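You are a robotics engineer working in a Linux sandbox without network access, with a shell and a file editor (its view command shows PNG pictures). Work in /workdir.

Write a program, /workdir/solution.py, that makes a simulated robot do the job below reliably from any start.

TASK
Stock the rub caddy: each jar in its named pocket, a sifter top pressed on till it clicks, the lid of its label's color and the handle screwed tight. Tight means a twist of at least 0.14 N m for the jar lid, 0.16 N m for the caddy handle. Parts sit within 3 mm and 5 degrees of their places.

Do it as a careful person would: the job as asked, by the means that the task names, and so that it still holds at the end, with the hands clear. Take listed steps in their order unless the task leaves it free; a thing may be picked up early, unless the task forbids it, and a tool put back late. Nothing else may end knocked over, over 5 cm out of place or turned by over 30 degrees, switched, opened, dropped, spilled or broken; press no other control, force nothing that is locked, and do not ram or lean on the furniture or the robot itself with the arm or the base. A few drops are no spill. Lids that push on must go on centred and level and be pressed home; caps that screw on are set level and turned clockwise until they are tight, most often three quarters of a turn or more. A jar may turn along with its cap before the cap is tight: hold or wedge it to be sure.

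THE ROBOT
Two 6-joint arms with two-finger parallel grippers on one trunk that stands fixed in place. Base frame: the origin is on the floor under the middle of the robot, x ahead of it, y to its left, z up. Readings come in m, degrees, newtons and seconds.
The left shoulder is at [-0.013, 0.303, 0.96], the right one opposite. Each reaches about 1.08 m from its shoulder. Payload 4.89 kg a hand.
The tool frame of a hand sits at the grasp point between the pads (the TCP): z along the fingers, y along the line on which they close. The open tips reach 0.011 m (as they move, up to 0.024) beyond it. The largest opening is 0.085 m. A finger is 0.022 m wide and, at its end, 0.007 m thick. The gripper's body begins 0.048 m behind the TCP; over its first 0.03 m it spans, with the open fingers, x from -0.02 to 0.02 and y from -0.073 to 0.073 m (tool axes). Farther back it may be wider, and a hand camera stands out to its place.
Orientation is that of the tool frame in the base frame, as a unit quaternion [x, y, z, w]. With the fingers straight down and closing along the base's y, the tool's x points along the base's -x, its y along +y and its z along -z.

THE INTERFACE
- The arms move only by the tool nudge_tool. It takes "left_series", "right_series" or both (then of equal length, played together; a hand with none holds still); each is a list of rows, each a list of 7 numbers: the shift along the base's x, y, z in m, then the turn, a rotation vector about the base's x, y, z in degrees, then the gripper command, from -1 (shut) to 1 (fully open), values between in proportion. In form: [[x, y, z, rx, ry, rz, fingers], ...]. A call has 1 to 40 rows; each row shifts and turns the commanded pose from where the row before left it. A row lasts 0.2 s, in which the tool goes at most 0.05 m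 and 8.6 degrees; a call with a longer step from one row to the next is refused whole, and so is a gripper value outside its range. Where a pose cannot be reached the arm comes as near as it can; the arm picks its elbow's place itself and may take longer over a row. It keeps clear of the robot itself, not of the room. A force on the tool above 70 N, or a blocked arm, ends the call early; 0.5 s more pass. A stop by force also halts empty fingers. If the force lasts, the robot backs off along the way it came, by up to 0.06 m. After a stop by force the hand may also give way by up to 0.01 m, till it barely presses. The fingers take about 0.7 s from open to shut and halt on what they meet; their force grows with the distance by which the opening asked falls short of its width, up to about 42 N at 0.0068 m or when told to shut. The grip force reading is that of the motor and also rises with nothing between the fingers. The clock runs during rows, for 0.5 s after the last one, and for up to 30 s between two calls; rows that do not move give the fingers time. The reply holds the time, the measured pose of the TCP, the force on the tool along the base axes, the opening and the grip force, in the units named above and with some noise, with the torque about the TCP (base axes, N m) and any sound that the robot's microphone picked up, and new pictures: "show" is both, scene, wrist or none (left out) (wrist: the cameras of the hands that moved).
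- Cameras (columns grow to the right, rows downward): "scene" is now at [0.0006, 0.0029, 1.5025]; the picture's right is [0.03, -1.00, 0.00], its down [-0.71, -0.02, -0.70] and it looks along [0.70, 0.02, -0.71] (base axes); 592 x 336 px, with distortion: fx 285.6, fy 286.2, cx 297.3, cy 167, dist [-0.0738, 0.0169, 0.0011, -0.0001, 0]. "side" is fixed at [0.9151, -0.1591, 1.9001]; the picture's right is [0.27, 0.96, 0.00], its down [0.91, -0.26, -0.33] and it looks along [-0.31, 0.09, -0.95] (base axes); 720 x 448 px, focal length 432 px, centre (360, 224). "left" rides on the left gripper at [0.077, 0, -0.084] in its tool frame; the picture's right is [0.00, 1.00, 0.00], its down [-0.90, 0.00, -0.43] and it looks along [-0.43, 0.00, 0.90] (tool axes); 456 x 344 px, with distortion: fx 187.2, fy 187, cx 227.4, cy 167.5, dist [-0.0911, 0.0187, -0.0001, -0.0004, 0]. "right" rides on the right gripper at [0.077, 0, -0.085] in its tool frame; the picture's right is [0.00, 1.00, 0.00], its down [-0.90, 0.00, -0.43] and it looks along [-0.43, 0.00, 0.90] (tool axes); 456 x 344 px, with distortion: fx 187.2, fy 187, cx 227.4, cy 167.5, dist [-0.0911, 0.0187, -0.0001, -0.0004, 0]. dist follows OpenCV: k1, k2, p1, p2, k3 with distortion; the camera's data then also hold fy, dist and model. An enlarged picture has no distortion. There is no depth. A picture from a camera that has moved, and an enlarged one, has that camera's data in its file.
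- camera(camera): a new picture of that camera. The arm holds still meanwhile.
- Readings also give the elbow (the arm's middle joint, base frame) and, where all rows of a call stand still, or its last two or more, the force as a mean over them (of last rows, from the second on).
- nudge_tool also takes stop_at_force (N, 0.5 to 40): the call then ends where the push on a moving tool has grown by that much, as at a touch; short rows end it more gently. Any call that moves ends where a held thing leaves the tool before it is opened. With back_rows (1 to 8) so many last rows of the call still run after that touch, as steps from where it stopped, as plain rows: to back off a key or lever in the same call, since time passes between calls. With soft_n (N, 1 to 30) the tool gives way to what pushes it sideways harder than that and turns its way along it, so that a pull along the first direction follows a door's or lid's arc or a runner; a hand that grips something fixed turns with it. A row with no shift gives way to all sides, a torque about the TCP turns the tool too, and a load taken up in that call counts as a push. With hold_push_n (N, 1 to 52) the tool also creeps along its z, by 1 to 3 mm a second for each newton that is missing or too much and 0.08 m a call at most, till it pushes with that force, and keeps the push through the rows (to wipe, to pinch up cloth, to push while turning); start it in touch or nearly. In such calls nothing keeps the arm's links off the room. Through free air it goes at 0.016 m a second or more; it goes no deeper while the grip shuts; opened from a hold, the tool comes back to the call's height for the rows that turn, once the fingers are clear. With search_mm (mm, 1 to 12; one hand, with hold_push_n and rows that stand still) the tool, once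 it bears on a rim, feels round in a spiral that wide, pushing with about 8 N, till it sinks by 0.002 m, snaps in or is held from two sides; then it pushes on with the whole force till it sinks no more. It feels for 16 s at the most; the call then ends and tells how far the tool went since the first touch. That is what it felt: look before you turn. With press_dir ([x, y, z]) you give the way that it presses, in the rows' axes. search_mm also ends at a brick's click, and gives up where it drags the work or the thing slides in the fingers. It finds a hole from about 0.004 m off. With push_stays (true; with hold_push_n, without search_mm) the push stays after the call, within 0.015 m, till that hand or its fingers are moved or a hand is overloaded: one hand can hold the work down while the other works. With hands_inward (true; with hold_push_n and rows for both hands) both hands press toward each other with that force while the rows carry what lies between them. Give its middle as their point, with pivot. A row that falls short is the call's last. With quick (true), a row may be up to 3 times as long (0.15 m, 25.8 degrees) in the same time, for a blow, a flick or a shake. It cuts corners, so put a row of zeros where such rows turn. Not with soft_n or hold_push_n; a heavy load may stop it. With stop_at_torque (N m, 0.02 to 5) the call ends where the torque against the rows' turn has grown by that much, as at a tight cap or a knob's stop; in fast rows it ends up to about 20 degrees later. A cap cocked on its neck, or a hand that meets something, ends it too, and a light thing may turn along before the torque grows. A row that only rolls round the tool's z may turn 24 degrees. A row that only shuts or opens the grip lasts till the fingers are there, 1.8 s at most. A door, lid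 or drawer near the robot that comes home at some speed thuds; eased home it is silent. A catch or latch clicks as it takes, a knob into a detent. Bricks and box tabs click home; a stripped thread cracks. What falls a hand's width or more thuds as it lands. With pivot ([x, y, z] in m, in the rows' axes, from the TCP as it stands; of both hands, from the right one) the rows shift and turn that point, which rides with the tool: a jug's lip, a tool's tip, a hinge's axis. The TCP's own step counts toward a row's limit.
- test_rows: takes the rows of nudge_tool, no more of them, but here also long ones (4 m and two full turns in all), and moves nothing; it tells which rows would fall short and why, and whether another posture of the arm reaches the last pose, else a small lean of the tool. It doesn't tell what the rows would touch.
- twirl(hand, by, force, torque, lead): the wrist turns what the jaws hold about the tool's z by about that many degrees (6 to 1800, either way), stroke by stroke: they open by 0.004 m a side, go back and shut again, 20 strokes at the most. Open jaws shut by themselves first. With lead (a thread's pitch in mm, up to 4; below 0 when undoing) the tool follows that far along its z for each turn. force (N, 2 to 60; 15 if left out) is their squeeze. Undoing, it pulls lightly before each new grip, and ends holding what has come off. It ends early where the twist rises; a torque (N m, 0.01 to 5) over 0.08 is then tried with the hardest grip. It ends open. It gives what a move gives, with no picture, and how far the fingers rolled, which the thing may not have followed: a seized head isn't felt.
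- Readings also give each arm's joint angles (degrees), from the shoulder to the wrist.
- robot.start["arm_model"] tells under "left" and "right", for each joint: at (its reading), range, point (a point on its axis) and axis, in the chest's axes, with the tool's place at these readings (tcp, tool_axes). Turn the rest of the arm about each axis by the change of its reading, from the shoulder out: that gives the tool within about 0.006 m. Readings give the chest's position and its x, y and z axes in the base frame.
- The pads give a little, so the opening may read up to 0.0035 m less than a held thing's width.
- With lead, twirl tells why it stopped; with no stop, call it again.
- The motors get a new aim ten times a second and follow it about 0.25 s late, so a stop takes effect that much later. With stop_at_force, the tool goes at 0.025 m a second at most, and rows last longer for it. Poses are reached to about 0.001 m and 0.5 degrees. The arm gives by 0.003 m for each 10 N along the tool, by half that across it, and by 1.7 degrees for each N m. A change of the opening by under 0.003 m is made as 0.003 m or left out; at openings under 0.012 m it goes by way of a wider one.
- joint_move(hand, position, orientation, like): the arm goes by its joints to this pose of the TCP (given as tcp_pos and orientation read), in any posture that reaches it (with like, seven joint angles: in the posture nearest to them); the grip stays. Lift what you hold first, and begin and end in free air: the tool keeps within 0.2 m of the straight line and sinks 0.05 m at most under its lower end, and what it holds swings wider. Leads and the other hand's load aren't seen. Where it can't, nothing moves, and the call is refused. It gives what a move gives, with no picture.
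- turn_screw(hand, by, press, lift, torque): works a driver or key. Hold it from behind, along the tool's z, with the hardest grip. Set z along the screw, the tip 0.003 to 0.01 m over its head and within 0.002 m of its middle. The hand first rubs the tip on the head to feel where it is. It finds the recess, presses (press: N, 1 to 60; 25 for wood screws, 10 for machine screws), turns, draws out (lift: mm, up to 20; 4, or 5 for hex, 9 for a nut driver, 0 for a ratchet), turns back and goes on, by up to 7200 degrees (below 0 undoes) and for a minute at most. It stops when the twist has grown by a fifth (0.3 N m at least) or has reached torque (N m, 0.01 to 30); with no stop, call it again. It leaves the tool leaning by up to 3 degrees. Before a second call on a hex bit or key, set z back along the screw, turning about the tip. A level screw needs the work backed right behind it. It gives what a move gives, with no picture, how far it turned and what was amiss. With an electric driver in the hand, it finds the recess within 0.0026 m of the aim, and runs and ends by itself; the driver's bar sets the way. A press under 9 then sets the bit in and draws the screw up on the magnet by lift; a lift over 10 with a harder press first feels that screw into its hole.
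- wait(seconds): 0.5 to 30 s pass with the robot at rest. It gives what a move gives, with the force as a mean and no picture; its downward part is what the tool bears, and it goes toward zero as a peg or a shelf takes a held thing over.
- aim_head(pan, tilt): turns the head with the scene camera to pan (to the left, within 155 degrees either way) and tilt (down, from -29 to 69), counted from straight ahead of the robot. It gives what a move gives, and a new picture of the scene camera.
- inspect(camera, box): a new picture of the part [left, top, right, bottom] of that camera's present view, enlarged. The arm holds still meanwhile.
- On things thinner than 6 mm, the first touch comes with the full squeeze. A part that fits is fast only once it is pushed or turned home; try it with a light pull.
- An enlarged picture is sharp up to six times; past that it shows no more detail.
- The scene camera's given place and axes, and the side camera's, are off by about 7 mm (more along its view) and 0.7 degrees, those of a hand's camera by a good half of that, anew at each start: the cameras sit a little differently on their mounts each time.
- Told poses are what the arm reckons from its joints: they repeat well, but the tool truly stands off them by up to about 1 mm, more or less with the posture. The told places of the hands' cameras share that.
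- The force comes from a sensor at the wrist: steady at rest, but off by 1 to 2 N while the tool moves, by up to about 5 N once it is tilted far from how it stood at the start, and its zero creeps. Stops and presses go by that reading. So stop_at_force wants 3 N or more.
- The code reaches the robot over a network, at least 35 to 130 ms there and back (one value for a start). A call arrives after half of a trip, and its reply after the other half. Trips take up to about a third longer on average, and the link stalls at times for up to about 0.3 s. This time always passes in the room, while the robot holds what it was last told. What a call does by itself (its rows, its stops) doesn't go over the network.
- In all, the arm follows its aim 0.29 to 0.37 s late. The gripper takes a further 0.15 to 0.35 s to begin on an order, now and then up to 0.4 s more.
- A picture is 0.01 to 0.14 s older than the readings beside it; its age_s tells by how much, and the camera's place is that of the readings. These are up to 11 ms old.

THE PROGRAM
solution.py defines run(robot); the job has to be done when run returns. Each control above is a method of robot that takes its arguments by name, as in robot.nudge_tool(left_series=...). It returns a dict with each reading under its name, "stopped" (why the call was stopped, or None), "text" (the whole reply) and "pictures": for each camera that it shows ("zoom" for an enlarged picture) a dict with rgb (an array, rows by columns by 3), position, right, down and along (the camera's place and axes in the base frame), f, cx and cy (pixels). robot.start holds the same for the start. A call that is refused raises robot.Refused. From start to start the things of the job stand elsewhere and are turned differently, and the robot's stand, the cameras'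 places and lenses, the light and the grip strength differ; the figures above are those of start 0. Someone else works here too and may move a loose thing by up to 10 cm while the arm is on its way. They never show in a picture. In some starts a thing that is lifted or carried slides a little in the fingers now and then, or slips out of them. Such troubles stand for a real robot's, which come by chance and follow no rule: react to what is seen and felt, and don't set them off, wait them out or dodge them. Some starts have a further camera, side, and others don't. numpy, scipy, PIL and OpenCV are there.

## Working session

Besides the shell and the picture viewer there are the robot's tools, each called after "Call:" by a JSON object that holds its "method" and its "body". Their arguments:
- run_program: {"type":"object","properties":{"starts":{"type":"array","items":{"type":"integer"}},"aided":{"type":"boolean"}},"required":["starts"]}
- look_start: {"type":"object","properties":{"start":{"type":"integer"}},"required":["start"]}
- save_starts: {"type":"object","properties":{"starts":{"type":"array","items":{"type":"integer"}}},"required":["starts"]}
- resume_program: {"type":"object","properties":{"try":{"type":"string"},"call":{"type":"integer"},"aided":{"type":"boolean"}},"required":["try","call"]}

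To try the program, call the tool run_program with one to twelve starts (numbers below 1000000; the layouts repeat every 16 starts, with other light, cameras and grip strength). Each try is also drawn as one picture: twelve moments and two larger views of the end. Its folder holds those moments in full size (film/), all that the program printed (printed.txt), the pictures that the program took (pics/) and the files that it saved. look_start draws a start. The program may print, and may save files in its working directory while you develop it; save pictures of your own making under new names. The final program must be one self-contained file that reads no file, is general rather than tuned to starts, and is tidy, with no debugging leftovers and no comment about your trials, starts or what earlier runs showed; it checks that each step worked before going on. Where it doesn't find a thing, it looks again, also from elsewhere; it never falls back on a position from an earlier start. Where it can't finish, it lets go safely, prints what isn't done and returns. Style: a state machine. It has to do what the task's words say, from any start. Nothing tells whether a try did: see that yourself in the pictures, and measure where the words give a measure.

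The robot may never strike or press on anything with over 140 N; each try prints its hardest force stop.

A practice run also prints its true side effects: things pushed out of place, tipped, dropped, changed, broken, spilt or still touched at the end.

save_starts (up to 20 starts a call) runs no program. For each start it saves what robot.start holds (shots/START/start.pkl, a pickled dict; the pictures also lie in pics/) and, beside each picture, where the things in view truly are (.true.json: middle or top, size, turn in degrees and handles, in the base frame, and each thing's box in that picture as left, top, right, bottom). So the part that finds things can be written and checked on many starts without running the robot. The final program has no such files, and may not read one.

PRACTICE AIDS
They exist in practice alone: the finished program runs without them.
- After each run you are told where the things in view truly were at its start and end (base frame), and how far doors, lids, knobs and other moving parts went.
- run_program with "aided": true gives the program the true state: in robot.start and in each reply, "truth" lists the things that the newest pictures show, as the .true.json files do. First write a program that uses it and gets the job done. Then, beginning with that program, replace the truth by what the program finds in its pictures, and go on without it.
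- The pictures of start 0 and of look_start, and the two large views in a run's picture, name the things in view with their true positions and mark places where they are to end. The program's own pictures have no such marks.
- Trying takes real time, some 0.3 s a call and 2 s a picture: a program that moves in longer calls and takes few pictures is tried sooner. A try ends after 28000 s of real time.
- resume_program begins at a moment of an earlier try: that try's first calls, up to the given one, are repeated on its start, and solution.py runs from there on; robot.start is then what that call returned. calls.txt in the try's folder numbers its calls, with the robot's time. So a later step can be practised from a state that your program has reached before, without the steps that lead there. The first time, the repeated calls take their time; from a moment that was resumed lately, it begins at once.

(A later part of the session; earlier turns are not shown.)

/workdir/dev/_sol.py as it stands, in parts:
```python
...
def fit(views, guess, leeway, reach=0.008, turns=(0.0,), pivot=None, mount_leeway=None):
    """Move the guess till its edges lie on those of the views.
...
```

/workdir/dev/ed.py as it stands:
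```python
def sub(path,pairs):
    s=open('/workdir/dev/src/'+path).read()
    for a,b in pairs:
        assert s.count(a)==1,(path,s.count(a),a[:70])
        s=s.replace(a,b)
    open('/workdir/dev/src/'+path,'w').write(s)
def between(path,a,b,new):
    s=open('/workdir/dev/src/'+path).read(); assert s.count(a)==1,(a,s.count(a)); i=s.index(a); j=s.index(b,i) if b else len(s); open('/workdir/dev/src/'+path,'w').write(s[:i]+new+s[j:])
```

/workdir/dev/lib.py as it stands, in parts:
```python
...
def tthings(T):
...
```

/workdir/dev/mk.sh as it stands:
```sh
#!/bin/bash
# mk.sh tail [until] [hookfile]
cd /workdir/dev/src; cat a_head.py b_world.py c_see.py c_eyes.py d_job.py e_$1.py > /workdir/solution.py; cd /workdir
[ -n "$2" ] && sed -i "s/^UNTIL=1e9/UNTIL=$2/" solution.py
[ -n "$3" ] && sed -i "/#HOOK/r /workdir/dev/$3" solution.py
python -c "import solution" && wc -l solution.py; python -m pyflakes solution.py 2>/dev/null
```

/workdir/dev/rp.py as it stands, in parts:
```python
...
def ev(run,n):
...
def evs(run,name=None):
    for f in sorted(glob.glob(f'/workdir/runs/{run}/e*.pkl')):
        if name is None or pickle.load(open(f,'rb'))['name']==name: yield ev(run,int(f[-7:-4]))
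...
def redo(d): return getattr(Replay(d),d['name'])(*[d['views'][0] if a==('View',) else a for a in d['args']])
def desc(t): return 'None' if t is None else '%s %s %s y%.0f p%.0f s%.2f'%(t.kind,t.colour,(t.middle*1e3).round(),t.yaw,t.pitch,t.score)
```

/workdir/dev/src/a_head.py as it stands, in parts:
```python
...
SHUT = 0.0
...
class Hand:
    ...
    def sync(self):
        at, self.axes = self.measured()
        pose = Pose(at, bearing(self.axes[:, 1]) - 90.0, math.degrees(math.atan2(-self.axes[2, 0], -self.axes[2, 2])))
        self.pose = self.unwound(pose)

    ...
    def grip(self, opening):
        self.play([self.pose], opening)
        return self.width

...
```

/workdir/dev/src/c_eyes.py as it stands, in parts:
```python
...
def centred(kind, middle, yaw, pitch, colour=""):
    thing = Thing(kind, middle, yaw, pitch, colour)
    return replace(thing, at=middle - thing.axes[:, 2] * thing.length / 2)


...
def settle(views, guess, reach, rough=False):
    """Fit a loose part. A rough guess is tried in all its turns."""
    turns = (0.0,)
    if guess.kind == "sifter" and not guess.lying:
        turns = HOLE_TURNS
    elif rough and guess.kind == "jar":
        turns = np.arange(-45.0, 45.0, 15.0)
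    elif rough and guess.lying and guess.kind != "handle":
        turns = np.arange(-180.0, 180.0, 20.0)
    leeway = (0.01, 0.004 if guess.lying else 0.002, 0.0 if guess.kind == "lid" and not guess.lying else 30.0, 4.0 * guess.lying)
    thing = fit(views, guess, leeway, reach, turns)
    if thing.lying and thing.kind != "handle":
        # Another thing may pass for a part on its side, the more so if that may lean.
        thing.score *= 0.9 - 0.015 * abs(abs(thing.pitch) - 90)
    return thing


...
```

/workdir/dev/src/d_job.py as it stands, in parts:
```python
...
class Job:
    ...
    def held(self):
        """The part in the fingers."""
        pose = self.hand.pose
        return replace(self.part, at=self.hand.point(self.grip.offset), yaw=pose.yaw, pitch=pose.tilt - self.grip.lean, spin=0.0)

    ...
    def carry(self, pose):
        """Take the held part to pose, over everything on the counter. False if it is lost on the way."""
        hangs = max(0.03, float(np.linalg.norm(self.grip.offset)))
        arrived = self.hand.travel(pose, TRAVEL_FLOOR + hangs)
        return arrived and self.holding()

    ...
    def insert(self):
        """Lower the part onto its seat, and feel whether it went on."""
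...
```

```bash
cd /workdir; grep -l "slipped out" runs/*/out.txt runs/*/printed.txt 2>/dev/null; grep -c . runs/024_start324/out.txt; grep -n -B6 -A14 "slipped out" runs/024_start324/out.txt | cut -c1-150; grep -n -B3 -A3 "thud" runs/024_start324/trace.txt | cut -c1-190; grep -l crack runs/*/trace.txt; grep -h thud runs/*/trace.txt | cut -c1-200
```

```text
runs/020_start9/out.txt
runs/024_start324/out.txt
runs/020_start9/printed.txt
runs/024_start324/printed.txt
134
23-  e010 c73 measure_grip 0.1s: jar green [907.  45. 959.] y1 p1.0 s1.00 err [-1.9 -0.5 -1. ] dy -0.4 tilt 0 d [-1.3  0.2  1.5]
24-  e011 c75 measure_caddy 0.3s: caddy  [913. -89. 910.] y91 p0.0 s0.80 err [-0.7 -1.2 -0.1] dy 0.6 tilt 0
25-  e012 c82 measure_seated 0.1s: jar green [905.  45. 921.] y91 p0.0 s1.00 err [-1.2 -0.8 -0.8] dy 0.2 tilt 0
26-[   84 s] the jar of pocket LAMB: done
27-  e013 c85 any_gone 0.1s: False
28-  e014 c87 measure 0.1s: jar red [ 887. -325.  910.] y-17 p0.0 s1.00 err [0.2 0.1 0.5] dy 0.3 tilt 0
29:[  102 s] the jar of pocket BEEF: the part has slipped out of the fingers
30-  e015 c100 scan 2.3s: lid red 1.00; lid green 1.00; lid yellow 1.00; lid blue 1.00; jar red 0.88; handle  1.00; sifter  0.88; sifter  0.98; sifter
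31-  e016 c110 scan 3.4s: lid red 1.00; lid green 1.00; lid yellow 1.00; lid blue 1.00; jar red 0.88; handle  1.00; sifter  0.88; sifter  0.98; sifter
32-  e017 c115 scan 2.2s: lid red 1.00; lid green 1.00; lid blue 1.00; handle  1.00; sifter  0.88; sifter  0.98; sifter  0.95; sifter  0.97; jar yello
33-    loose lid red [739.  32. 910.] y87 p0.0 s1.00 err [1.1 0.2 0. ] dy 0.0 tilt 0
34-    loose lid green [679. -83. 910.] y104 p0.0 s1.00 err [0.9 0.2 0. ] dy 0.0 tilt 0
35-    loose lid yellow [ 782. -429.  910.] y-71 p0.0 s1.00 err [0.4 1.1 0. ] dy 0.0 tilt 0
36-    loose lid blue [816.   2. 910.] y71 p0.0 s1.00 err [1.5 0.2 0. ] dy 0.0 tilt 0
37-    loose handle  [ 673. -291.  925.] y187 p89.6 s1.00 err [0.9 0.1 0.8] dy 0.0 tilt 90
38-    loose jar yellow [ 764. -163.  910.] y81 p0.0 s1.00 err [0.4 0.  0.5] dy 0.3 tilt 0
39-    loose sifter  [ 665. -195.  910.] y132 p0.0 s0.98 err [0.5 0.5 0.5] dy 0.0 tilt 0
40-    loose sifter  [893. 140. 910.] y67 p0.0 s0.97 err [1.6 1.2 0.5] dy 0.0 tilt 0
41-    loose sifter  [741. -64. 910.] y85 p0.0 s0.95 err [ 1.1 -0.1  0.5] dy 0.0 tilt 0
42-    loose jar blue [783. 137. 910.] y92 p0.0 s1.00 err [1.5 0.9 0.5] dy 0.2 tilt 0
43-    loose jar red [ 898. -365.  930.] y72 p90.3 s0.88 err [ 0.6 -0.5 -2. ] dy -0.4 tilt 90
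```

```bash
cd /workdir; awk '$1>=86 && $1<=94' runs/024_start324/trace.txt | cut -c1-260; sed -n 44,75p runs/024_start324/out.txt | grep -v loose | cut -c1-150; grep -B2 -A6 "slipped out" runs/020_start9/out.txt | cut -c1-150;  grep -iE "left the tool|leaves|held thing|slip" runs/020_start9/trace.txt | cut -c1-220
```

```text
  86   94.8 r fetch                  p [ 887.8 -324.4 1044.7] yaw  -17.1 tilt  19.9 F [0.6 0.8 1.6] T [-0.03  0.14 -0.04] w 55.1 g 0  
  88   96.1 r fetch                  p [ 887.7 -325.4 1034. ] yaw  -17.1 tilt  19.9 F [0.9 0.6 1.8] T [-0.02  0.19 -0.03] w 55.1 g 0  
  89   98.9 r fetch                  p [ 888.1 -325.2  986.2] yaw  -16.6 tilt  19.9 F [1.4 0.6 1.6] T [-0.02  0.25 -0.04] w 55.1 g 0  
  90  100.7 r fetch                  p [ 887.9 -325.3  985.9] yaw  -16.5 tilt  20.3 F [0.9 0.7 1.5] T [-0.03  0.2  -0.04] w 44.1 g 40  
  91  102.4 r carry<bring            p [ 886.9 -324.9 1126.5] yaw  -16.9 tilt  20.1 F [1.2 0.9 1.4] T [-0.07  0.22 -0.06] w 4.9 g 2 stopped in row 5 (right hand): the held thing left 
  92  103.7 r rise<lost              p [ 886.9 -325.1 1176.3] yaw  -16.9 tilt  20.1 F [0.9 0.5 1.5] T [ 0.    0.18 -0.04] w 0.0 g 28  
  93  105.8 r survey                 p [ 802.3 -259.7 1210.6] yaw    0.5 tilt   0.2 F [0.2 0.1 0.4] T [-0.01  0.04  0.01] w 85.3 g 0  
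  e018 c118 any_gone 0.1s: False
  e019 c120 measure 0.1s: jar blue [781. 135. 910.] y92 p0.0 s1.00 err [ 0.4 -0.6  0.5] dy 0.2 tilt 0
  e020 c127 measure_grip 0.1s: jar blue [ 907. -147.  960.] y1 p0.2 s1.00 err [ 0.1 -0.9 -0.4] dy -0.4 tilt 0 d [-0.3 -0.6  0.3]
  e021 c129 measure_caddy 0.3s: caddy  [915. -88. 910.] y90 p0.0 s0.80 err [ 0.6 -0.4  0.1] dy 0.3 tilt 0
  e022 c135 measure_seated 0.0s: jar blue [ 908. -146.  921.] y90 p0.0 s1.00 err [ 0.9 -0.8 -0.6] dy -0.0 tilt 0
[  158 s] the jar of pocket PORK: done
  e023 c137 any_gone 0.2s: False
  e024 c139 measure 0.1s: jar yellow [ 764. -164.  910.] y81 p0.0 s1.00 err [-0.2 -0.5  0.5] dy 0.4 tilt 0
  e025 c146 measure_grip 0.1s: jar yellow [908. -31. 959.] y0 p0.3 s1.00 err [ 0.8 -0.1 -0.4] dy 0.3 tilt 0 d [-0.3 -0.3  0.5]
  e026 c148 measure_caddy 0.4s: caddy  [915. -88. 909.] y90 p0.0 s0.78 err [ 0.8  0.  -1.1] dy 0.3 tilt 0
  e027 c153 measure_seated 0.1s: jar yellow [908. -30. 921.] y90 p0.0 s0.99 err [ 0.7 -0.2 -0.7] dy 0.2 tilt 0
[  181 s] the jar of pocket CHICKEN: done
  e028 c155 any_gone 0.1s: False
  e029 c157 measure 0.2s: jar red [ 897. -366.  930.] y71 p84.2 s0.80 err [-0.9 -1.1  3.3] dy -0.8 tilt 90
  e030 c159 any_gone 0.1s: False
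  e031 c161 measure 0.2s: jar red [ 896. -367.  930.] y71 p83.6 s0.79 err [-1.3 -1.5  3.7] dy -0.9 tilt 90
  e032 c168 measure_grip 0.1s: jar red [ 910. -223.  958.] y0 p-3.1 s0.88 err [ 0.3 -0.9  0.5] dy 0.3 tilt 7 d [ 0.5 -0.5  1.8]
  e033 c170 measure_caddy 0.4s: caddy  [915. -88. 910.] y90 p0.0 s0.80 err [ 1.1  0.2 -0.1] dy 0.4 tilt 0
  e034 c175 measure_seated 0.1s: jar red [ 908. -223.  921.] y90 p0.0 s1.00 err [ 0.9 -0.7 -0.5] dy 0.1 tilt 0
[  214 s] the jar of pocket BEEF: done
  e035 c177 any_gone 0.2s: False
  e036 c179 measure 0.2s: sifter  [740. -65. 910.] y85 p0.0 s1.00 err [ 0.4 -1.1  0.5] dy 0.0 tilt 0
  e037 c186 measure_grip 0.3s: sifter  [ 909. -223. 1064.] y0 p-0.4 s0.95 err [-0.1 -1.1 -0.8] dy 0.0 tilt 0 d [-0.2 -0.4  0.5]
  e038 c187 measure_seated 0.1s: jar red [ 908. -223.  921.] y90 p0.0 s1.00 err [ 0.7 -0.7 -0.8] dy 0.1 tilt 0
  e039 c197 measure_seated 0.2s: sifter  [ 907. -223. 1012.] y90 p0.0 s1.00 err [ 0.3 -0.6 -1. ] dy 0.0 tilt 0
[  245 s] the sifter of pocket BEEF: done
  e040 c199 any_gone 0.2s: False
  e041 c201 measure 0.3s: sifter  [ 664. -197.  910.] y132 p0.0 s1.00 err [-0.  -0.6  0.5] dy 0.0 tilt 0
  e042 c208 measure_grip 0.3s: sifter  [ 908. -145. 1063.] y0 p0.1 s0.98 err [ 0.3 -1.2 -0.2] dy 0.0 tilt 0 d [ 0.2 -0.3  0.6]
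  e043 c209 measure_seated 0.1s: jar blue [ 908. -146.  921.] y90 p0.0 s1.00 err [ 0.6 -0.7 -0.8] dy -0.1 tilt 0
  e044 c219 measure_seated 0.2s: sifter  [ 907. -146. 1012.] y90 p0.0 s1.00 err [ 0.5 -0.6 -0.9] dy 0.0 tilt 0
      caddy [0.674 0.62  0.91 ] 133.0 [([0.761, 0.518, 0.97], [0.922, 1.019], 0)]
[  100 s] the jar of pocket BEEF: done
[  114 s] the jar of pocket LAMB: the part has slipped out of the fingers
found [('jar', 'green'), ('sifter', ''), ('lid', 'red'), ('sifter', ''), ('lid', 'blue'), ('sifter', ''), ('lid', 'yellow'), ('sifter', ''), ('lid', '
[  133 s] the jar of pocket LAMB: the fingers met something on the way down
found [('jar', 'green'), ('sifter', ''), ('lid', 'red'), ('sifter', ''), ('lid', 'blue'), ('sifter', ''), ('lid', 'yellow'), ('sifter', ''), ('lid', '
[  153 s] the jar of pocket LAMB: the fingers met something on the way down
found [('jar', 'green'), ('sifter', ''), ('lid', 'red'), ('sifter', ''), ('lid', 'blue'), ('sifter', ''), ('lid', 'yellow'), ('sifter', ''), ('lid', '
[  174 s] the jar of pocket LAMB: the fingers met something on the way down
  89  113.8 l carry<aim              p [ 244.6  701.7 1126.3] yaw   36.2 tilt  -0.1 F [ 0.2 -0.3  0.5] T [ 0.04  0.03 -0.01] w 14.5 g 1 stopped in row 6 (left hand): the held thing left  
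```

```bash
cd /workdir/dev; python - <<'E'
from ed import *
sub('c_eyes.py',[('''    leeway = (0.01, 0.004 if guess.lying else 0.002, 0.0 if guess.kind == "lid" and not guess.lying else 30.0, 4.0 * guess.lying)
    thing = fit(views, guess, leeway, reach, turns)
    if thing.lying and thing.kind != "handle":
        # Another thing may pass for a part on its side, the more so if that may lean.
        thing.score *= 0.9 - 0.015 * abs(abs(thing.pitch) - 90)
    return thing
''','''    leeway = (0.01, 0.004 if guess.lying else 0.002, 0.0 if guess.kind == "lid" and not guess.lying else 30.0)
    thing = fit(views, centred(guess.kind, guess.middle, guess.yaw, 90.0 * round(guess.pitch / 90), guess.colour), (*leeway, 0.0), reach, turns)
    if thing.lying and thing.score < 0.75:
        thing = max(thing, fit(views, guess, (*leeway, 4.0), reach, turns), key=lambda way: way.score)
    if thing.lying and thing.kind != "handle":
        # Another thing may pass for a part on its side, the more so if that may lean.
        thing.score *= 0.9 - 0.015 * abs(abs(thing.pitch) - 90)
    return thing
''')])
E
cat > h_drop.py <<'E'
    rng=np.random.default_rng(int(abs(robot.start['left_tcp_pos'][0])*1e4)); hit=set(); carry=job.carry
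    def dropping(pose):
        if job.step not in hit and job.plan.seats:
            hit.add(job.step); h=job.hand; n=int(rng.integers(1,4)); print('[drop] %s after %d rows'%(job.part.kind,n))
            rows=[[0,0,.035,0,0,0,-1]]*n+[[0,0,.03,0,0,0,1]]*3
            h.reply=spy.nudge_tool(**{h.side+'_series':rows}); h.sync(); h.grip(SHUT); return False
        return carry(pose)
    job.carry=dropping
E
cat > h_cock.py <<'E'
    mg=job.eyes.measure_grip; hit=set()
    def wrong(hand,held,grip):
        g=mg(hand,held,grip)
        if held.kind=='sifter' and job.step not in hit:
            hit.add(job.step); a=(7,9,-8,6)[len(hit)-1]; print('[cock]',a)
            return replace(g,lean=g.lean+a,offset=g.offset+[0,0,.003*np.sign(a)])
        return g
    job.eyes.measure_grip=wrong
E
python - <<'E'
import sys; sys.path.insert(0,'/workdir/dev')
from rp import *
for n in (29,31): print(desc(redo(ev('024_start324',n))))
for r in sorted(glob.glob('/workdir/runs/026_*')):
    for d in evs(os.path.basename(r),'measure'):
        if d['args'][1].kind=='handle':
            d['views']=d['views'][-1:]; t=redo(d); x=[x for x in tthings(d['truth']) if x.kind=='handle']
            print(desc(t), t and x and ((t.middle-x[0].centre)*1e3).round(1))
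E
./mk.sh dev 520 h_cock.py
```

```text
jar red [ 882. -410.  934.] y71 p90 s0.83
jar red [ 882. -410.  933.] y71 p90 s0.82
handle  [ 488. -542.  926.] y-132 p90 s1.00 [-0.1  0.8  1.1]
handle  [523. 466. 927.] y313 p90 s1.00 [-0.7 -0.1  1.7]
handle  [ 648. -428.  926.] y112 p90 s1.00 [-0.1 -0.6  1. ]
handle  [ 671. -144.  925.] y-34 p90 s1.00 [-0.1  0.6  0.1]
None None
handle  [ 725. -343.  924.] y64 p90 s0.98 [-1.   1.  -1.2]
handle  [ 679. -358.  926.] y97 p90 s0.99 [-0.9 -1.2  1. ]
handle  [ 430. -730.  925.] y-64 p90 s0.83 [-0.8  1.   0.3]
handle  [ 744. -230.  926.] y186 p90 s1.00 [-0.5 -0.1  0.8]
handle  [838. -87. 926.] y113 p-90 s0.99 [-0.2  1.7  1.6]
1885 solution.py
```

Call:
{"method": "run_program", "body": {"starts": [326,335], "aided": true}}

```text
start 326: the program ran to its end; ended at 521 s after 351 calls; force stops 0; side effects: rub lid lamb is still touched; picture: runs/027_start326/film.png
truly, at the start (base frame, m): rub caddy middle [0.974, -0.056, 0.935], turned -101.0 degrees; beef rub jar middle [0.792, -0.168, 0.958], turned -9.0 degrees; pork rub jar middle [0.855, 0.177, 0.958], turned -105.0 degrees; chicken rub jar middle [0.723, -0.363, 0.958], turned 2.0 degrees; lamb rub jar middle [0.738, 0.166, 0.958], turned -166.0 degrees; sifter top middle [0.677, 0.012, 0.915], turned -88.0 degrees; jar lid middle [0.739, 0.03, 0.92], turned 173.0 degrees; sifter top middle [0.723, -0.167, 0.914], turned 142.0 degrees; jar lid middle [0.811, 0.055, 0.92], turned -69.0 degrees; sifter top middle [0.847, -0.099, 0.914], turned 48.0 degrees; jar lid middle [0.955, -0.288, 0.92], turned 58.0 degrees; sifter top middle [0.695, -0.286, 0.914], turned 0.0 degrees; jar lid middle [0.765, -0.087, 0.92], turned -90.0 degrees; caddy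 handle middle [0.744, -0.23, 0.925], turned -174.0 degrees; empty pepper mill middle [0.94, -0.63, 0.969], turned 0.0 degrees
truly, at the end (base frame, m): rub caddy middle [0.974, -0.056, 0.935], turned -102.0 degrees; beef rub jar middle [1.007, 0.075, 0.97], turned -11.0 degrees; pork rub jar middle [0.992, -0.001, 0.97], turned -101.0 degrees; chicken rub jar middle [0.968, -0.114, 0.97], turned -12.0 degrees; lamb rub jar middle [0.954, -0.189, 0.97], turned 166.0 degrees; sifter top middle [0.992, -0.001, 1.017], turned -74.0 degrees; jar lid middle [0.739, 0.03, 0.92], turned 173.0 degrees; sifter top middle [1.007, 0.075, 1.017], turned 169.0 degrees; jar lid middle [0.811, 0.055, 0.92], turned -69.0 degrees; sifter top middle [0.968, -0.114, 1.017], turned 27.0 degrees; jar lid middle [0.955, -0.288, 0.92], turned 58.0 degrees; sifter top middle [0.954, -0.189, 1.017], turned 46.0 degrees; jar lid middle [0.954, -0.189, 1.016], turned -89.0 degrees; caddy handle middle [0.744, -0.23, 0.925], turned -174.0 degrees; bowl of soapy water middle [1.16, -0.08, 0.944], turned 0.0 degrees; corner drawer middle [0.906, -0.325, 0.758], slid to 0.0 (shut 0.0, open 0.425)
truly, parts that move: cutlery drawer slides from 0 (shut) to 425 (open) mm: 0 at the start, 0 to 0 on the way, 0 at the end; corner drawer slides from 0 (shut) to 425 (open) mm: 0 at the start, 0 to 0 on the way, 0 at the end; head of the pepper mill turns from 0 (shut) to 3600 (open) degrees: 0 at the start, 0 to 0 on the way, 0 at the end; dial turns from 0 (shut) to 355 (open) degrees: 0 at the start, 0 to 0 on the way, 0 at the end
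[cock] 7
[cock] 9
[  249 s] the sifter of pocket PORK: it does not sit as it should
[  258 s] the sifter of pocket PORK: the part has slid too far in the fingers
[cock] -8
[  344 s] the sifter of pocket CHICKEN: the part has slid too far in the fingers
[cock] 6
[cut]

start 335: the program ran to its end; ended at 521 s after 364 calls; force stops 0; side effects: none; picture: runs/027_start335/film.png
truly, at the start (base frame, m): rub caddy middle [0.933, -0.048, 0.935], turned -76.0 degrees; beef rub jar middle [0.787, -0.229, 0.958], turned -155.0 degrees; pork rub jar middle [0.632, 0.226, 0.958], turned 139.0 degrees; chicken rub jar middle [0.794, -0.343, 0.958], turned 62.0 degrees; lamb rub jar middle [0.759, 0.042, 0.958], turned -136.0 degrees; sifter top middle [0.76, -0.05, 0.914], turned 122.0 degrees; jar lid middle [0.643, -0.049, 0.92], turned 124.0 degrees; sifter top middle [0.678, -0.288, 0.914], turned -74.0 degrees; jar lid middle [0.668, 0.111, 0.92], turned -79.0 degrees; sifter top middle [0.746, 0.123, 0.914], turned -109.0 degrees; jar lid middle [0.779, -0.474, 0.92], turned 140.0 degrees; sifter top middle [0.901, -0.364, 0.914], turned 44.0 degrees; jar lid middle [0.735, -0.118, 0.92], turned -89.0 degrees; caddy handle middle [0.62, -0.188, 0.919], turned -81.0 degrees
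truly, at the end (base frame, m): rub caddy middle [0.933, -0.048, 0.935], turned -76.0 degrees; beef rub jar middle [0.907, 0.085, 0.97], turned -75.0 degrees; pork rub jar middle [0.925, 0.01, 0.97], turned 104.0 degrees; chicken rub jar middle [0.953, -0.102, 0.97], turned 104.0 degrees; lamb rub jar middle [0.971, -0.178, 0.97], turned -166.0 degrees; sifter top middle [0.969, -0.178, 1.021], turned 118.0 degrees; jar lid middle [0.643, -0.049, 0.92], turned 124.0 degrees; sifter top middle [0.953, -0.102, 1.017], turned -74.0 degrees; jar lid middle [0.668, 0.111, 0.92], turned -79.0 degrees; sifter top middle [0.907, 0.085, 1.017], turned -73.0 degrees; jar lid middle [0.779, -0.474, 0.92], turned 140.0 degrees; sifter top middle [0.925, 0.01, 1.017], turned 70.0 degrees; jar lid middle [0.735, -0.118, 0.92], turned -89.0 degrees; caddy handle middle [0.62, -0.188, 0.919], turned -81.0 degrees; bowl of soapy water middle [1.11, -0.13, 0.944], turned 0.0 degrees; dial middle [1.15, -0.49, 0.958], turned to 0.0 degrees (shut 0.0, open 355.0)
truly, parts that move: cutlery drawer slides from 0 (shut) to 425 (open) mm: 0 at the start, 0 to 0 on the way, 0 at the end; corner drawer slides from 0 (shut) to 425 (open) mm: 0 at the start, 0 to 0 on the way, 0 at the end; dial turns from 0 (shut) to 355 (open) degrees: 0 at the start, 0 to 0 on the way, 0 at the end; head of the pepper mill turns from 0 (shut) to 3600 (open) degrees: 0 at the start, 0 to 0 on the way, 0 at the end
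[cock] 7
[  217 s] the sifter of pocket BEEF: it does not sit as it should
[  226 s] the sifter of pocket BEEF: the part has slid too far in the fingers
[  306 s] the sifter of pocket PORK: the fingers closed to 0 mm
[cock] 9
[  368 s] the sifter of pocket PORK: it does not sit as it should
[  376 s] the sifter of pocket PORK: the part has slid too far in the fingers
[cock] -8
[  465 s] the sifter of pocket CHICKEN: stopped 4.6 mm above its seat
[cock] 6
[  519 s] the sifter of pocket LAMB: it does not sit as it should
[cut]
```

```bash
cd /workdir/dev; ./mk.sh dev 3000 h_drop.py
```

```text
1885 solution.py
```

Call:
{"method": "run_program", "body": {"starts": [336,337,339,341], "aided": true}}

```text
start 336: the program ran to its end; ended at 1887 s after 1371 calls; force stops 0; side effects: none; picture: runs/028_start336/film.png
truly, at the start (base frame, m): rub caddy middle [0.891, -0.1, 0.935], turned -90.0 degrees; beef rub jar middle [0.691, -0.34, 0.958], turned 68.0 degrees; pork rub jar middle [0.74, 0.071, 0.958], turned 132.0 degrees; chicken rub jar middle [0.814, -0.336, 0.958], turned -101.0 degrees; lamb rub jar middle [0.857, 0.134, 0.958], turned -3.0 degrees; sifter top middle [0.994, -0.015, 0.914], turned 171.0 degrees; jar lid middle [0.669, -0.133, 0.92], turned 100.0 degrees; sifter top middle [0.791, -0.026, 0.914], turned -120.0 degrees; jar lid middle [0.752, -0.174, 0.92], turned -14.0 degrees; sifter top middle [0.912, -0.333, 0.914], turned -77.0 degrees; jar lid middle [0.705, -0.257, 0.92], turned -147.0 degrees; sifter top middle [0.624, -0.256, 0.915], turned -4.0 degrees; jar lid middle [0.696, -0.06, 0.92], turned -70.0 degrees; caddy handle middle [0.803, -0.232, 0.925], turned 88.0 degrees
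truly, at the end (base frame, m): rub caddy middle [0.89, -0.1, 0.935], turned -90.0 degrees; beef rub jar middle [0.752, -0.308, 0.939], turned 115.0 degrees; pork rub jar middle [0.897, -0.042, 0.97], turned 87.0 degrees; chicken rub jar middle [0.815, -0.337, 0.958], turned -105.0 degrees; lamb rub jar middle [0.946, 0.122, 0.932], turned -115.0 degrees; sifter top middle [0.783, -0.092, 0.914], turned -167.0 degrees; jar lid middle [0.669, -0.133, 0.92], turned 100.0 degrees; sifter top middle [0.78, -0.008, 0.914], turned -120.0 degrees; jar lid middle [0.897, -0.042, 1.015], turned -126.0 degrees; sifter top middle [0.912, -0.333, 0.914], turned -77.0 degrees; jar lid middle [0.705, -0.257, 0.92], turned -147.0 degrees; sifter top middle [0.897, -0.042, 1.017], turned -23.0 degrees; jar lid middle [0.696, -0.06, 0.92], turned -70.0 degrees; caddy handle middle [0.802, -0.221, 0.925], turned -170.0 degrees
truly, parts that move: corner drawer slides from 0 (shut) to 425 (open) mm: 0 at the start, 0 to 0 on the way, 0 at the end; head of the pepper mill turns from 0 (shut) to 3600 (open) degrees: 0 at the start, 0 to 0 on the way, 0 at the end; cutlery drawer slides from 0 (shut) to 425 (open) mm: 0 at the start, 0 to 0 on the way, 0 at the end
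[drop] jar after 2 rows
[  110 s] the jar of pocket PORK: the part has slipped out of the fingers
[drop] jar after 2 rows
[  162 s] the jar of pocket CHICKEN: the part has slipped out of the fingers
[drop] jar after 3 rows
[  216 s] the jar of pocket BEEF: the part has slipped out of the fingers
[drop] jar after 1 rows
[  275 s] the jar of pocket LAMB: the part has slipped out of the fingers
[  323 s] the jar of pocket CHICKEN: the part is not where it was
[  456 s] the jar of pocket CHICKEN: the part is not where it was
[  496 s] the jar of pocket CHICKEN: the part is not where it was
[  534 s] the jar of pocket CHICKEN: the part is not where it was
[  575 s] the jar of pocket CHICKEN: the part is not where it was
[  614 s] the jar of pocket CHICKEN: the part is not where it was
[  691 s] the jar of pocket BEEF: something has been moved
[  728 s] the jar of pocket BEEF: something has been moved
[  836 s] the jar of pocket BEEF: something has been moved
[  986 s] the jar of pocket BEEF: the part is not where it was
[ 1063 s] the jar of pocket BEEF: something has been moved
[ 1214 s] the jar of pocket BEEF: the part is not where it was
[ 1256 s] the jar of pocket BEEF: something has been moved
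[ 1295 s] the jar of pocket BEEF: something has been moved
[ 1332 s] the jar of pocket BEEF: something has been moved
[ 1365 s] the jar of pocket BEEF: something has been moved
[ 1386 s] the jar of pocket LAMB: the hands cannot get at it
[ 1410 s] the jar of pocket LAMB: the hands cannot get at it
[ 1438 s] the jar of pocket LAMB: the hands cannot get at it
[drop] sifter after 2 rows
[ 1484 s] the sifter of pocket PORK: the part has slipped out of the fingers
[drop] lid after 2 rows
[ 1567 s] the lid of pocket PORK: the part has slipped out of the fingers
[ 1705 s] the handle: the hands cannot get at it
[ 1807 s] the handle: the hands cannot get at it
[ 1848 s] the handle: the hands cannot get at it
[ 1887 s] not done: the jar of pocket BEEF, the jar of pocket CHICKEN, the jar of pocket LAMB, the sifter of pocket BEEF, the sifter of pocket CHICKEN

start 337: the program ran to its end; ended at 3006 s after 2485 calls; force stops 0; side effects: rub handle on the floor; picture: runs/028_start337/film.png
truly, at the start (base frame, m): rub caddy middle [0.585, 0.588, 0.935], turned -45.0 degrees; beef rub jar middle [0.532, 0.368, 0.958], turned -104.0 degrees; pork rub jar middle [0.378, 0.71, 0.958], turned 42.0 degrees; chicken rub jar middle [0.737, 0.209, 0.958], turned 0.0 degrees; lamb rub jar middle [0.219, 0.675, 0.958], turned -95.0 degrees; sifter top middle [0.476, 0.534, 0.914], turned 104.0 degrees; jar lid middle [0.726, 0.597, 0.92], turned -139.0 degrees; sifter top middle [0.751, 0.436, 0.914], turned -109.0 degrees; jar lid middle [0.393, 0.555, 0.92], turned 86.0 degrees; sifter top middle [0.411, 0.634, 0.914], turned -32.0 degrees; jar lid middle [0.573, 0.439, 0.92], turned 0.0 degrees; sifter top middle [0.714, 0.323, 0.914], turned -148.0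 degrees; jar lid middle [0.311, 0.525, 0.92], turned 35.0 degrees; caddy handle middle [0.418, 0.391, 0.92], turned -32.0 degrees; dish cloth middle [0.233, 0.899, 0.911], its own corners [[0.27, 0.68, 0.911], [0.445, 0.927, 0.911], [0.201, 1.108, 0.911], [0.026, 0.861, 0.911]], 100% lying open; lid middle [0.495, 1.061, 1.137], turned -35.0 degrees
truly, at the end (base frame, m): rub caddy middle [0.585, 0.588, 0.935], turned -45.0 degrees; beef rub jar middle [0.57, 0.303, 0.939], turned -152.0 degrees; pork rub jar middle [0.549, 0.633, 0.97], turned 45.0 degrees; chicken rub jar middle [0.63, 0.552, 0.97], turned 45.0 degrees; lamb rub jar middle [0.685, 0.498, 0.97], turned -45.0 degrees; sifter top middle [0.498, 0.443, 0.914], turned -77.0 degrees; jar lid middle [0.726, 0.597, 0.92], turned -139.0 degrees; sifter top middle [0.751, 0.436, 0.914], turned -109.0 degrees; jar lid middle [0.448, 0.534, 0.92], turned 135.0 degrees; sifter top middle [0.358, 0.723, 0.914], turned 92.0 degrees; jar lid middle [0.573, 0.439, 0.92], turned 0.0 degrees; sifter top middle [0.549, 0.633, 1.017], turned -92.0 degrees; jar lid middle [0.311, 0.525, 0.92], turned 35.0 degrees; caddy handle middle [0.263, 0.312, 0.015], turned 81.0 degrees; head of the pepper mill middle [1.004, 0.184, 1.053], turned to 0.0 degrees (shut 0.0, open 3600.0); empty pepper mill middle [1.004, 0.184, 0.969], turned 45.0 degrees
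truly, parts that move: cutlery drawer slides from 0 (shut) to 425 (open) mm: 0 at the start, 0 to 0 on the way, 0 at the end; head of the pepper mill turns from 0 (shut) to 3600 (open) degrees: 0 at the start, 0 to 0 on the way, 0 at the end; corner drawer slides from 0 (shut) to 425 (open) mm: 0 at the start, 0 to 0 on the way, 0 at the end
ows
[ 2181 s] the lid of pocket PORK: the part has slipped out of the fingers
[ 2273 s] the lid of pocket PORK: stopped 16.0 mm above its seat
[ 2281 s] the lid of pocket PORK: stopped 16.0 mm above its seat
[ 2289 s] the lid of pocket PORK: stopped 15.9 mm above its seat
[ 2296 s] the lid of pocket PORK: stopped 15.8 mm above its seat
[ 2304 s] the lid of pocket PORK: stopped 15.7 mm above its seat
[ 2312 s] the lid of pocket PORK: stopped 15.5 mm above its seat
[ 2319 s] the lid of pocket PORK: stopped 16.3 mm above its seat
[ 2327 s] the lid of pocket PORK: stopped 15.7 mm above its seat
[ 2335 s] the lid of pocket PORK: stopped 16.0 mm above its seat
[ 2342 s] the lid of pocket PORK: stopped 15.8 mm above its seat
[ 2343 s] the lid of pocket PORK: it does not go on
[survey] 8 of 9
[ 2440 s] the lid of pocket PORK: stopped 16.3 mm above its seat
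[ 2448 s] the lid of pocket PORK: stopped 15.8 mm above its seat
[ 2456 s] the lid of pocket PORK: stopped 15.9 mm above its seat
[ 2463 s] the lid of pocket PORK: stopped 15.4 mm above its seat
[ 2471 s] the lid of pocket PORK: stopped 16.1 mm above its seat
[ 2479 s] the lid of pocket PORK: stopped 15.4 mm above its seat
[ 2486 s] the lid of pocket PORK: stopped 15.6 mm above its seat
[ 2494 s] the lid of pocket PORK: stopped 15.4 mm above its seat
[ 2502 s] the lid of pocket PORK: stopped 15.3 mm above its seat
[ 2510 s] the lid of pocket PORK: stopped 15.6 mm above its seat
[ 2511 s] the lid of pocket PORK: it does not go on
[ 2610 s] the lid of pocket PORK: stopped 16.0 mm above its seat
[ 2618 s] the lid of pocket PORK: stopped 15.9 mm above its seat
[ 2625 s] the lid of pocket PORK: stopped 15.9 mm above its seat
[ 2633 s] the lid of pocket PORK: stopped 16.2 mm above its seat
[ 2640 s] the lid of pocket PORK: stopped 15.7 mm above its seat
[ 2648 s] the lid of pocket PORK: stopped 15.7 mm above its seat
[ 2656 s] the lid of pocket PORK: stopped 15.7 mm above its seat
[ 2663 s] the lid of pocket PORK: stopped 15.9 mm above its seat
[ 2671 s] the lid of pocket PORK: stopped 16.0 mm above its seat
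[ 2679 s] the lid of pocket PORK: stopped 16.0 mm above its seat
[ 2680 s] the lid of pocket PORK: it does not go on
[survey] 8 of 9
[drop] handle after 1 rows
[ 2781 s] the handle: the part has slipped out of the fingers
[survey] 8 of 9
[ 2844 s] the handle: not found, looking again
[survey] 7 of 9
[ 2914 s] the handle: not found, looking again
[survey] 8 of 9
[ 2976 s] the handle: not found, looking again
[cut]

start 339: the program ran to its end; ended at 1930 s after 1415 calls; force stops 0; side effects: none; picture: runs/028_start339/film.png
truly, at the start (base frame, m): rub caddy middle [0.932, -0.058, 0.935], turned 94.0 degrees; beef rub jar middle [0.664, -0.404, 0.958], turned 126.0 degrees; pork rub jar middle [0.82, 0.168, 0.958], turned -155.0 degrees; chicken rub jar middle [0.815, -0.467, 0.958], turned -16.0 degrees; lamb rub jar middle [0.744, 0.132, 0.958], turned 65.0 degrees; sifter top middle [0.828, 0.097, 0.914], turned -65.0 degrees; jar lid middle [0.812, -0.186, 0.92], turned -78.0 degrees; sifter top middle [0.666, 0.067, 0.914], turned 119.0 degrees; jar lid middle [0.703, -0.187, 0.92], turned -83.0 degrees; sifter top middle [0.833, 0.026, 0.914], turned -23.0 degrees; jar lid middle [0.686, -0.116, 0.92], turned 124.0 degrees; sifter top middle [0.924, -0.33, 0.914], turned -74.0 degrees; jar lid middle [0.664, -0.019, 0.92], turned -125.0 degrees; caddy handle middle [0.733, -0.321, 0.925], turned 8.0 degrees
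truly, at the end (base frame, m): 
truly, parts that move: cutlery drawer slides from 0 (shut) to 425 (open) mm: 0 at the start, 0 to 0 on the way, 0 at the end; corner drawer slides from 0 (shut) to 425 (open) mm: 0 at the start, 0 to 0 on the way, 0 at the end; head of the pepper mill turns from 0 (shut) to 3600 (open) degrees: 0 at the start, 0 to 0 on the way, 0 at the end; dial turns from 0 (shut) to 355 (open) degrees: 0 at the start, 0 to 0 on the way, 0 at the end
r of pocket PORK: the hands cannot get at it
[  341 s] the jar of pocket PORK: the hands cannot get at it
[  365 s] the jar of pocket CHICKEN: the hands cannot get at it
[  386 s] the jar of pocket CHICKEN: the hands cannot get at it
[  408 s] the jar of pocket CHICKEN: the hands cannot get at it
[drop] sifter after 1 rows
[  450 s] the sifter of pocket BEEF: the part has slipped out of the fingers
[drop] sifter after 3 rows
[  524 s] the sifter of pocket LAMB: the part has slipped out of the fingers
[  639 s] the sifter of pocket LAMB: stopped 6.9 mm above its seat
[  647 s] the sifter of pocket LAMB: stopped 6.9 mm above its seat
[  655 s] the sifter of pocket LAMB: stopped 6.3 mm above its seat
[  664 s] the sifter of pocket LAMB: stopped 6.7 mm above its seat
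[  672 s] the sifter of pocket LAMB: stopped 6.1 mm above its seat
[  680 s] the sifter of pocket LAMB: stopped 6.2 mm above its seat
[  688 s] the sifter of pocket LAMB: stopped 6.6 mm above its seat
[  696 s] the sifter of pocket LAMB: stopped 6.0 mm above its seat
[  704 s] the sifter of pocket LAMB: stopped 5.9 mm above its seat
[  713 s] the sifter of pocket LAMB: stopped 10.1 mm above its seat
[  714 s] the sifter of pocket LAMB: it does not go on
[  838 s] the sifter of pocket LAMB: stopped 7.0 mm above its seat
[  846 s] the sifter of pocket LAMB: stopped 6.6 mm above its seat
[  854 s] the sifter of pocket LAMB: stopped 6.7 mm above its seat
[  862 s] the sifter of pocket LAMB: stopped 6.3 mm above its seat
[  870 s] the sifter of pocket LAMB: stopped 6.2 mm above its seat
[  878 s] the sifter of pocket LAMB: stopped 10.0 mm above its seat
[  887 s] the sifter of pocket LAMB: stopped 9.1 mm above its seat
[  895 s] the sifter of pocket LAMB: stopped 9.0 mm above its seat
[  903 s] the sifter of pocket LAMB: stopped 9.1 mm above its seat
[  911 s] the sifter of pocket LAMB: stopped 8.8 mm above its seat
[  912 s] the sifter of pocket LAMB: it does not go on
[drop] lid after 1 rows
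[ 1074 s] the lid of pocket LAMB: the part has slipped out of the fingers
[drop] lid after 1 rows
[ 1191 s] the lid of pocket BEEF: the part has slipped out of the fingers
[drop] handle after 3 rows
[ 1504 s] the handle: the part has slipped out of the fingers
[ 1607 s] the handle: stopped 13.9 mm above its seat
[ 1615 s] the handle: stopped 13.4 mm above its seat
[ 1930 s] not done: the jar of pocket PORK, the jar of pocket CHICKEN, the sifter of pocket PORK, the sifter of pocket CHICKEN, the lid of pocket PORK

start 341: the program ran to its end; ended at 2653 s after 2190 calls; force stops 0; side effects: none; picture: runs/028_start341/film.png
truly, at the start (base frame, m): rub caddy middle [0.841, -0.05, 0.935], turned -90.0 degrees; beef rub jar middle [0.781, -0.425, 0.958], turned 103.0 degrees; pork rub jar middle [0.66, 0.202, 0.958], turned 163.0 degrees; chicken rub jar middle [0.612, -0.188, 0.958], turned -3.0 degrees; lamb rub jar middle [0.741, -0.007, 0.958], turned -123.0 degrees; sifter top middle [0.589, 0.249, 0.914], turned 6.0 degrees; jar lid middle [0.626, 0.112, 0.92], turned 47.0 degrees; sifter top middle [0.925, -0.043, 0.914], turned 10.0 degrees; jar lid middle [0.704, 0.092, 0.92], turned 161.0 degrees; sifter top middle [0.944, 0.229, 0.914], turned -108.0 degrees; jar lid middle [0.639, -0.394, 0.92], turned -78.0 degrees; sifter top middle [0.897, -0.347, 0.914], turned -152.0 degrees; jar lid middle [0.741, -0.207, 0.92], turned -141.0 degrees; caddy handle middle [0.649, -0.319, 0.925], turned -28.0 degrees
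truly, at the end (base frame, m): rub caddy middle [0.843, -0.05, 0.935], turned -91.0 degrees; beef rub jar middle [0.875, -0.357, 0.934], turned 48.0 degrees; pork rub jar middle [0.85, 0.008, 0.97], turned -91.0 degrees; chicken rub jar middle [0.611, -0.31, 0.932], turned -10.0 degrees; lamb rub jar middle [0.763, -0.036, 0.953], turned -108.0 degrees; sifter top middle [0.589, 0.249, 0.914], turned 6.0 degrees; jar lid middle [0.626, 0.112, 0.92], turned 47.0 degrees; sifter top middle [0.925, -0.043, 0.914], turned 10.0 degrees; jar lid middle [0.704, 0.092, 0.92], turned 161.0 degrees; sifter top middle [0.944, 0.229, 0.914], turned -108.0 degrees; jar lid middle [0.666, -0.447, 0.92], turned -24.0 degrees; sifter top middle [0.902, -0.313, 0.915], turned -155.0 degrees; jar lid middle [0.741, -0.207, 0.92], turned -141.0 degrees; caddy handle middle [0.85, -0.05, 1.013], turned 16.0 degrees
truly, parts that move: corner drawer slides from 0 (shut) to 425 (open) mm: 0 at the start, 0 to 0 on the way, 0 at the end; head of the pepper mill turns from 0 (shut) to 3600 (open) degrees: 0 at the start, 0 to 0 on the way, 0 at the end; cutlery drawer slides from 0 (shut) to 425 (open) mm: 0 at the start, 0 to 0 on the way, 0 at the end
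[drop] jar after 2 rows
[   78 s] the jar of pocket PORK: the part has slipped out of the fingers
[survey] 12 of 13
[drop] jar after 1 rows
[  230 s] the jar of pocket LAMB: the part has slipped out of the fingers
[survey] 12 of 13
[drop] jar after 3 rows
[  378 s] the jar of pocket CHICKEN: the part has slipped out of the fingers
[drop] jar after 3 rows
[  524 s] the jar of pocket BEEF: the part has slipped out of the fingers
[survey] 12 of 13
[  637 s] the jar of pocket BEEF: the hands cannot get at it
[survey] 12 of 13
[  769 s] the jar of pocket BEEF: the hands cannot get at it
[survey] 12 of 13
[  946 s] the jar of pocket BEEF: the hands cannot get at it
[survey] 11 of 13
[ 1067 s] the jar of pocket CHICKEN: the hands cannot get at it
[survey] 12 of 13
[ 1188 s] the jar of pocket CHICKEN: the hands cannot get at it
[survey] 12 of 13
[ 1333 s] the jar of pocket CHICKEN: the hands cannot get at it
[survey] 12 of 13
[ 1473 s] the jar of pocket LAMB: the hands cannot get at it
[survey] 12 of 13
[ 1601 s] the jar of pocket LAMB: the hands cannot get at it
[survey] 12 of 13
[ 1736 s] the jar of pocket PORK: not found, looking again
[survey] 12 of 13
[ 1876 s] the jar of pocket PORK: not found, looking again
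[ 2072 s] the jar of pocket PORK: it does not sit as it should
[ 2089 s] the jar of pocket PORK: it does not sit as it should
[survey] 12 of 13
[drop] handle after 3 rows
[ 2257 s] the handle: the part has slipped out of the fingers
[survey] 12 of 13
[ 2653 s] not done: the jar of pocket BEEF, the jar of pocket PORK, the jar of pocket CHICKEN, the jar of pocket LAMB, the sifter of pocket BEEF, the
```

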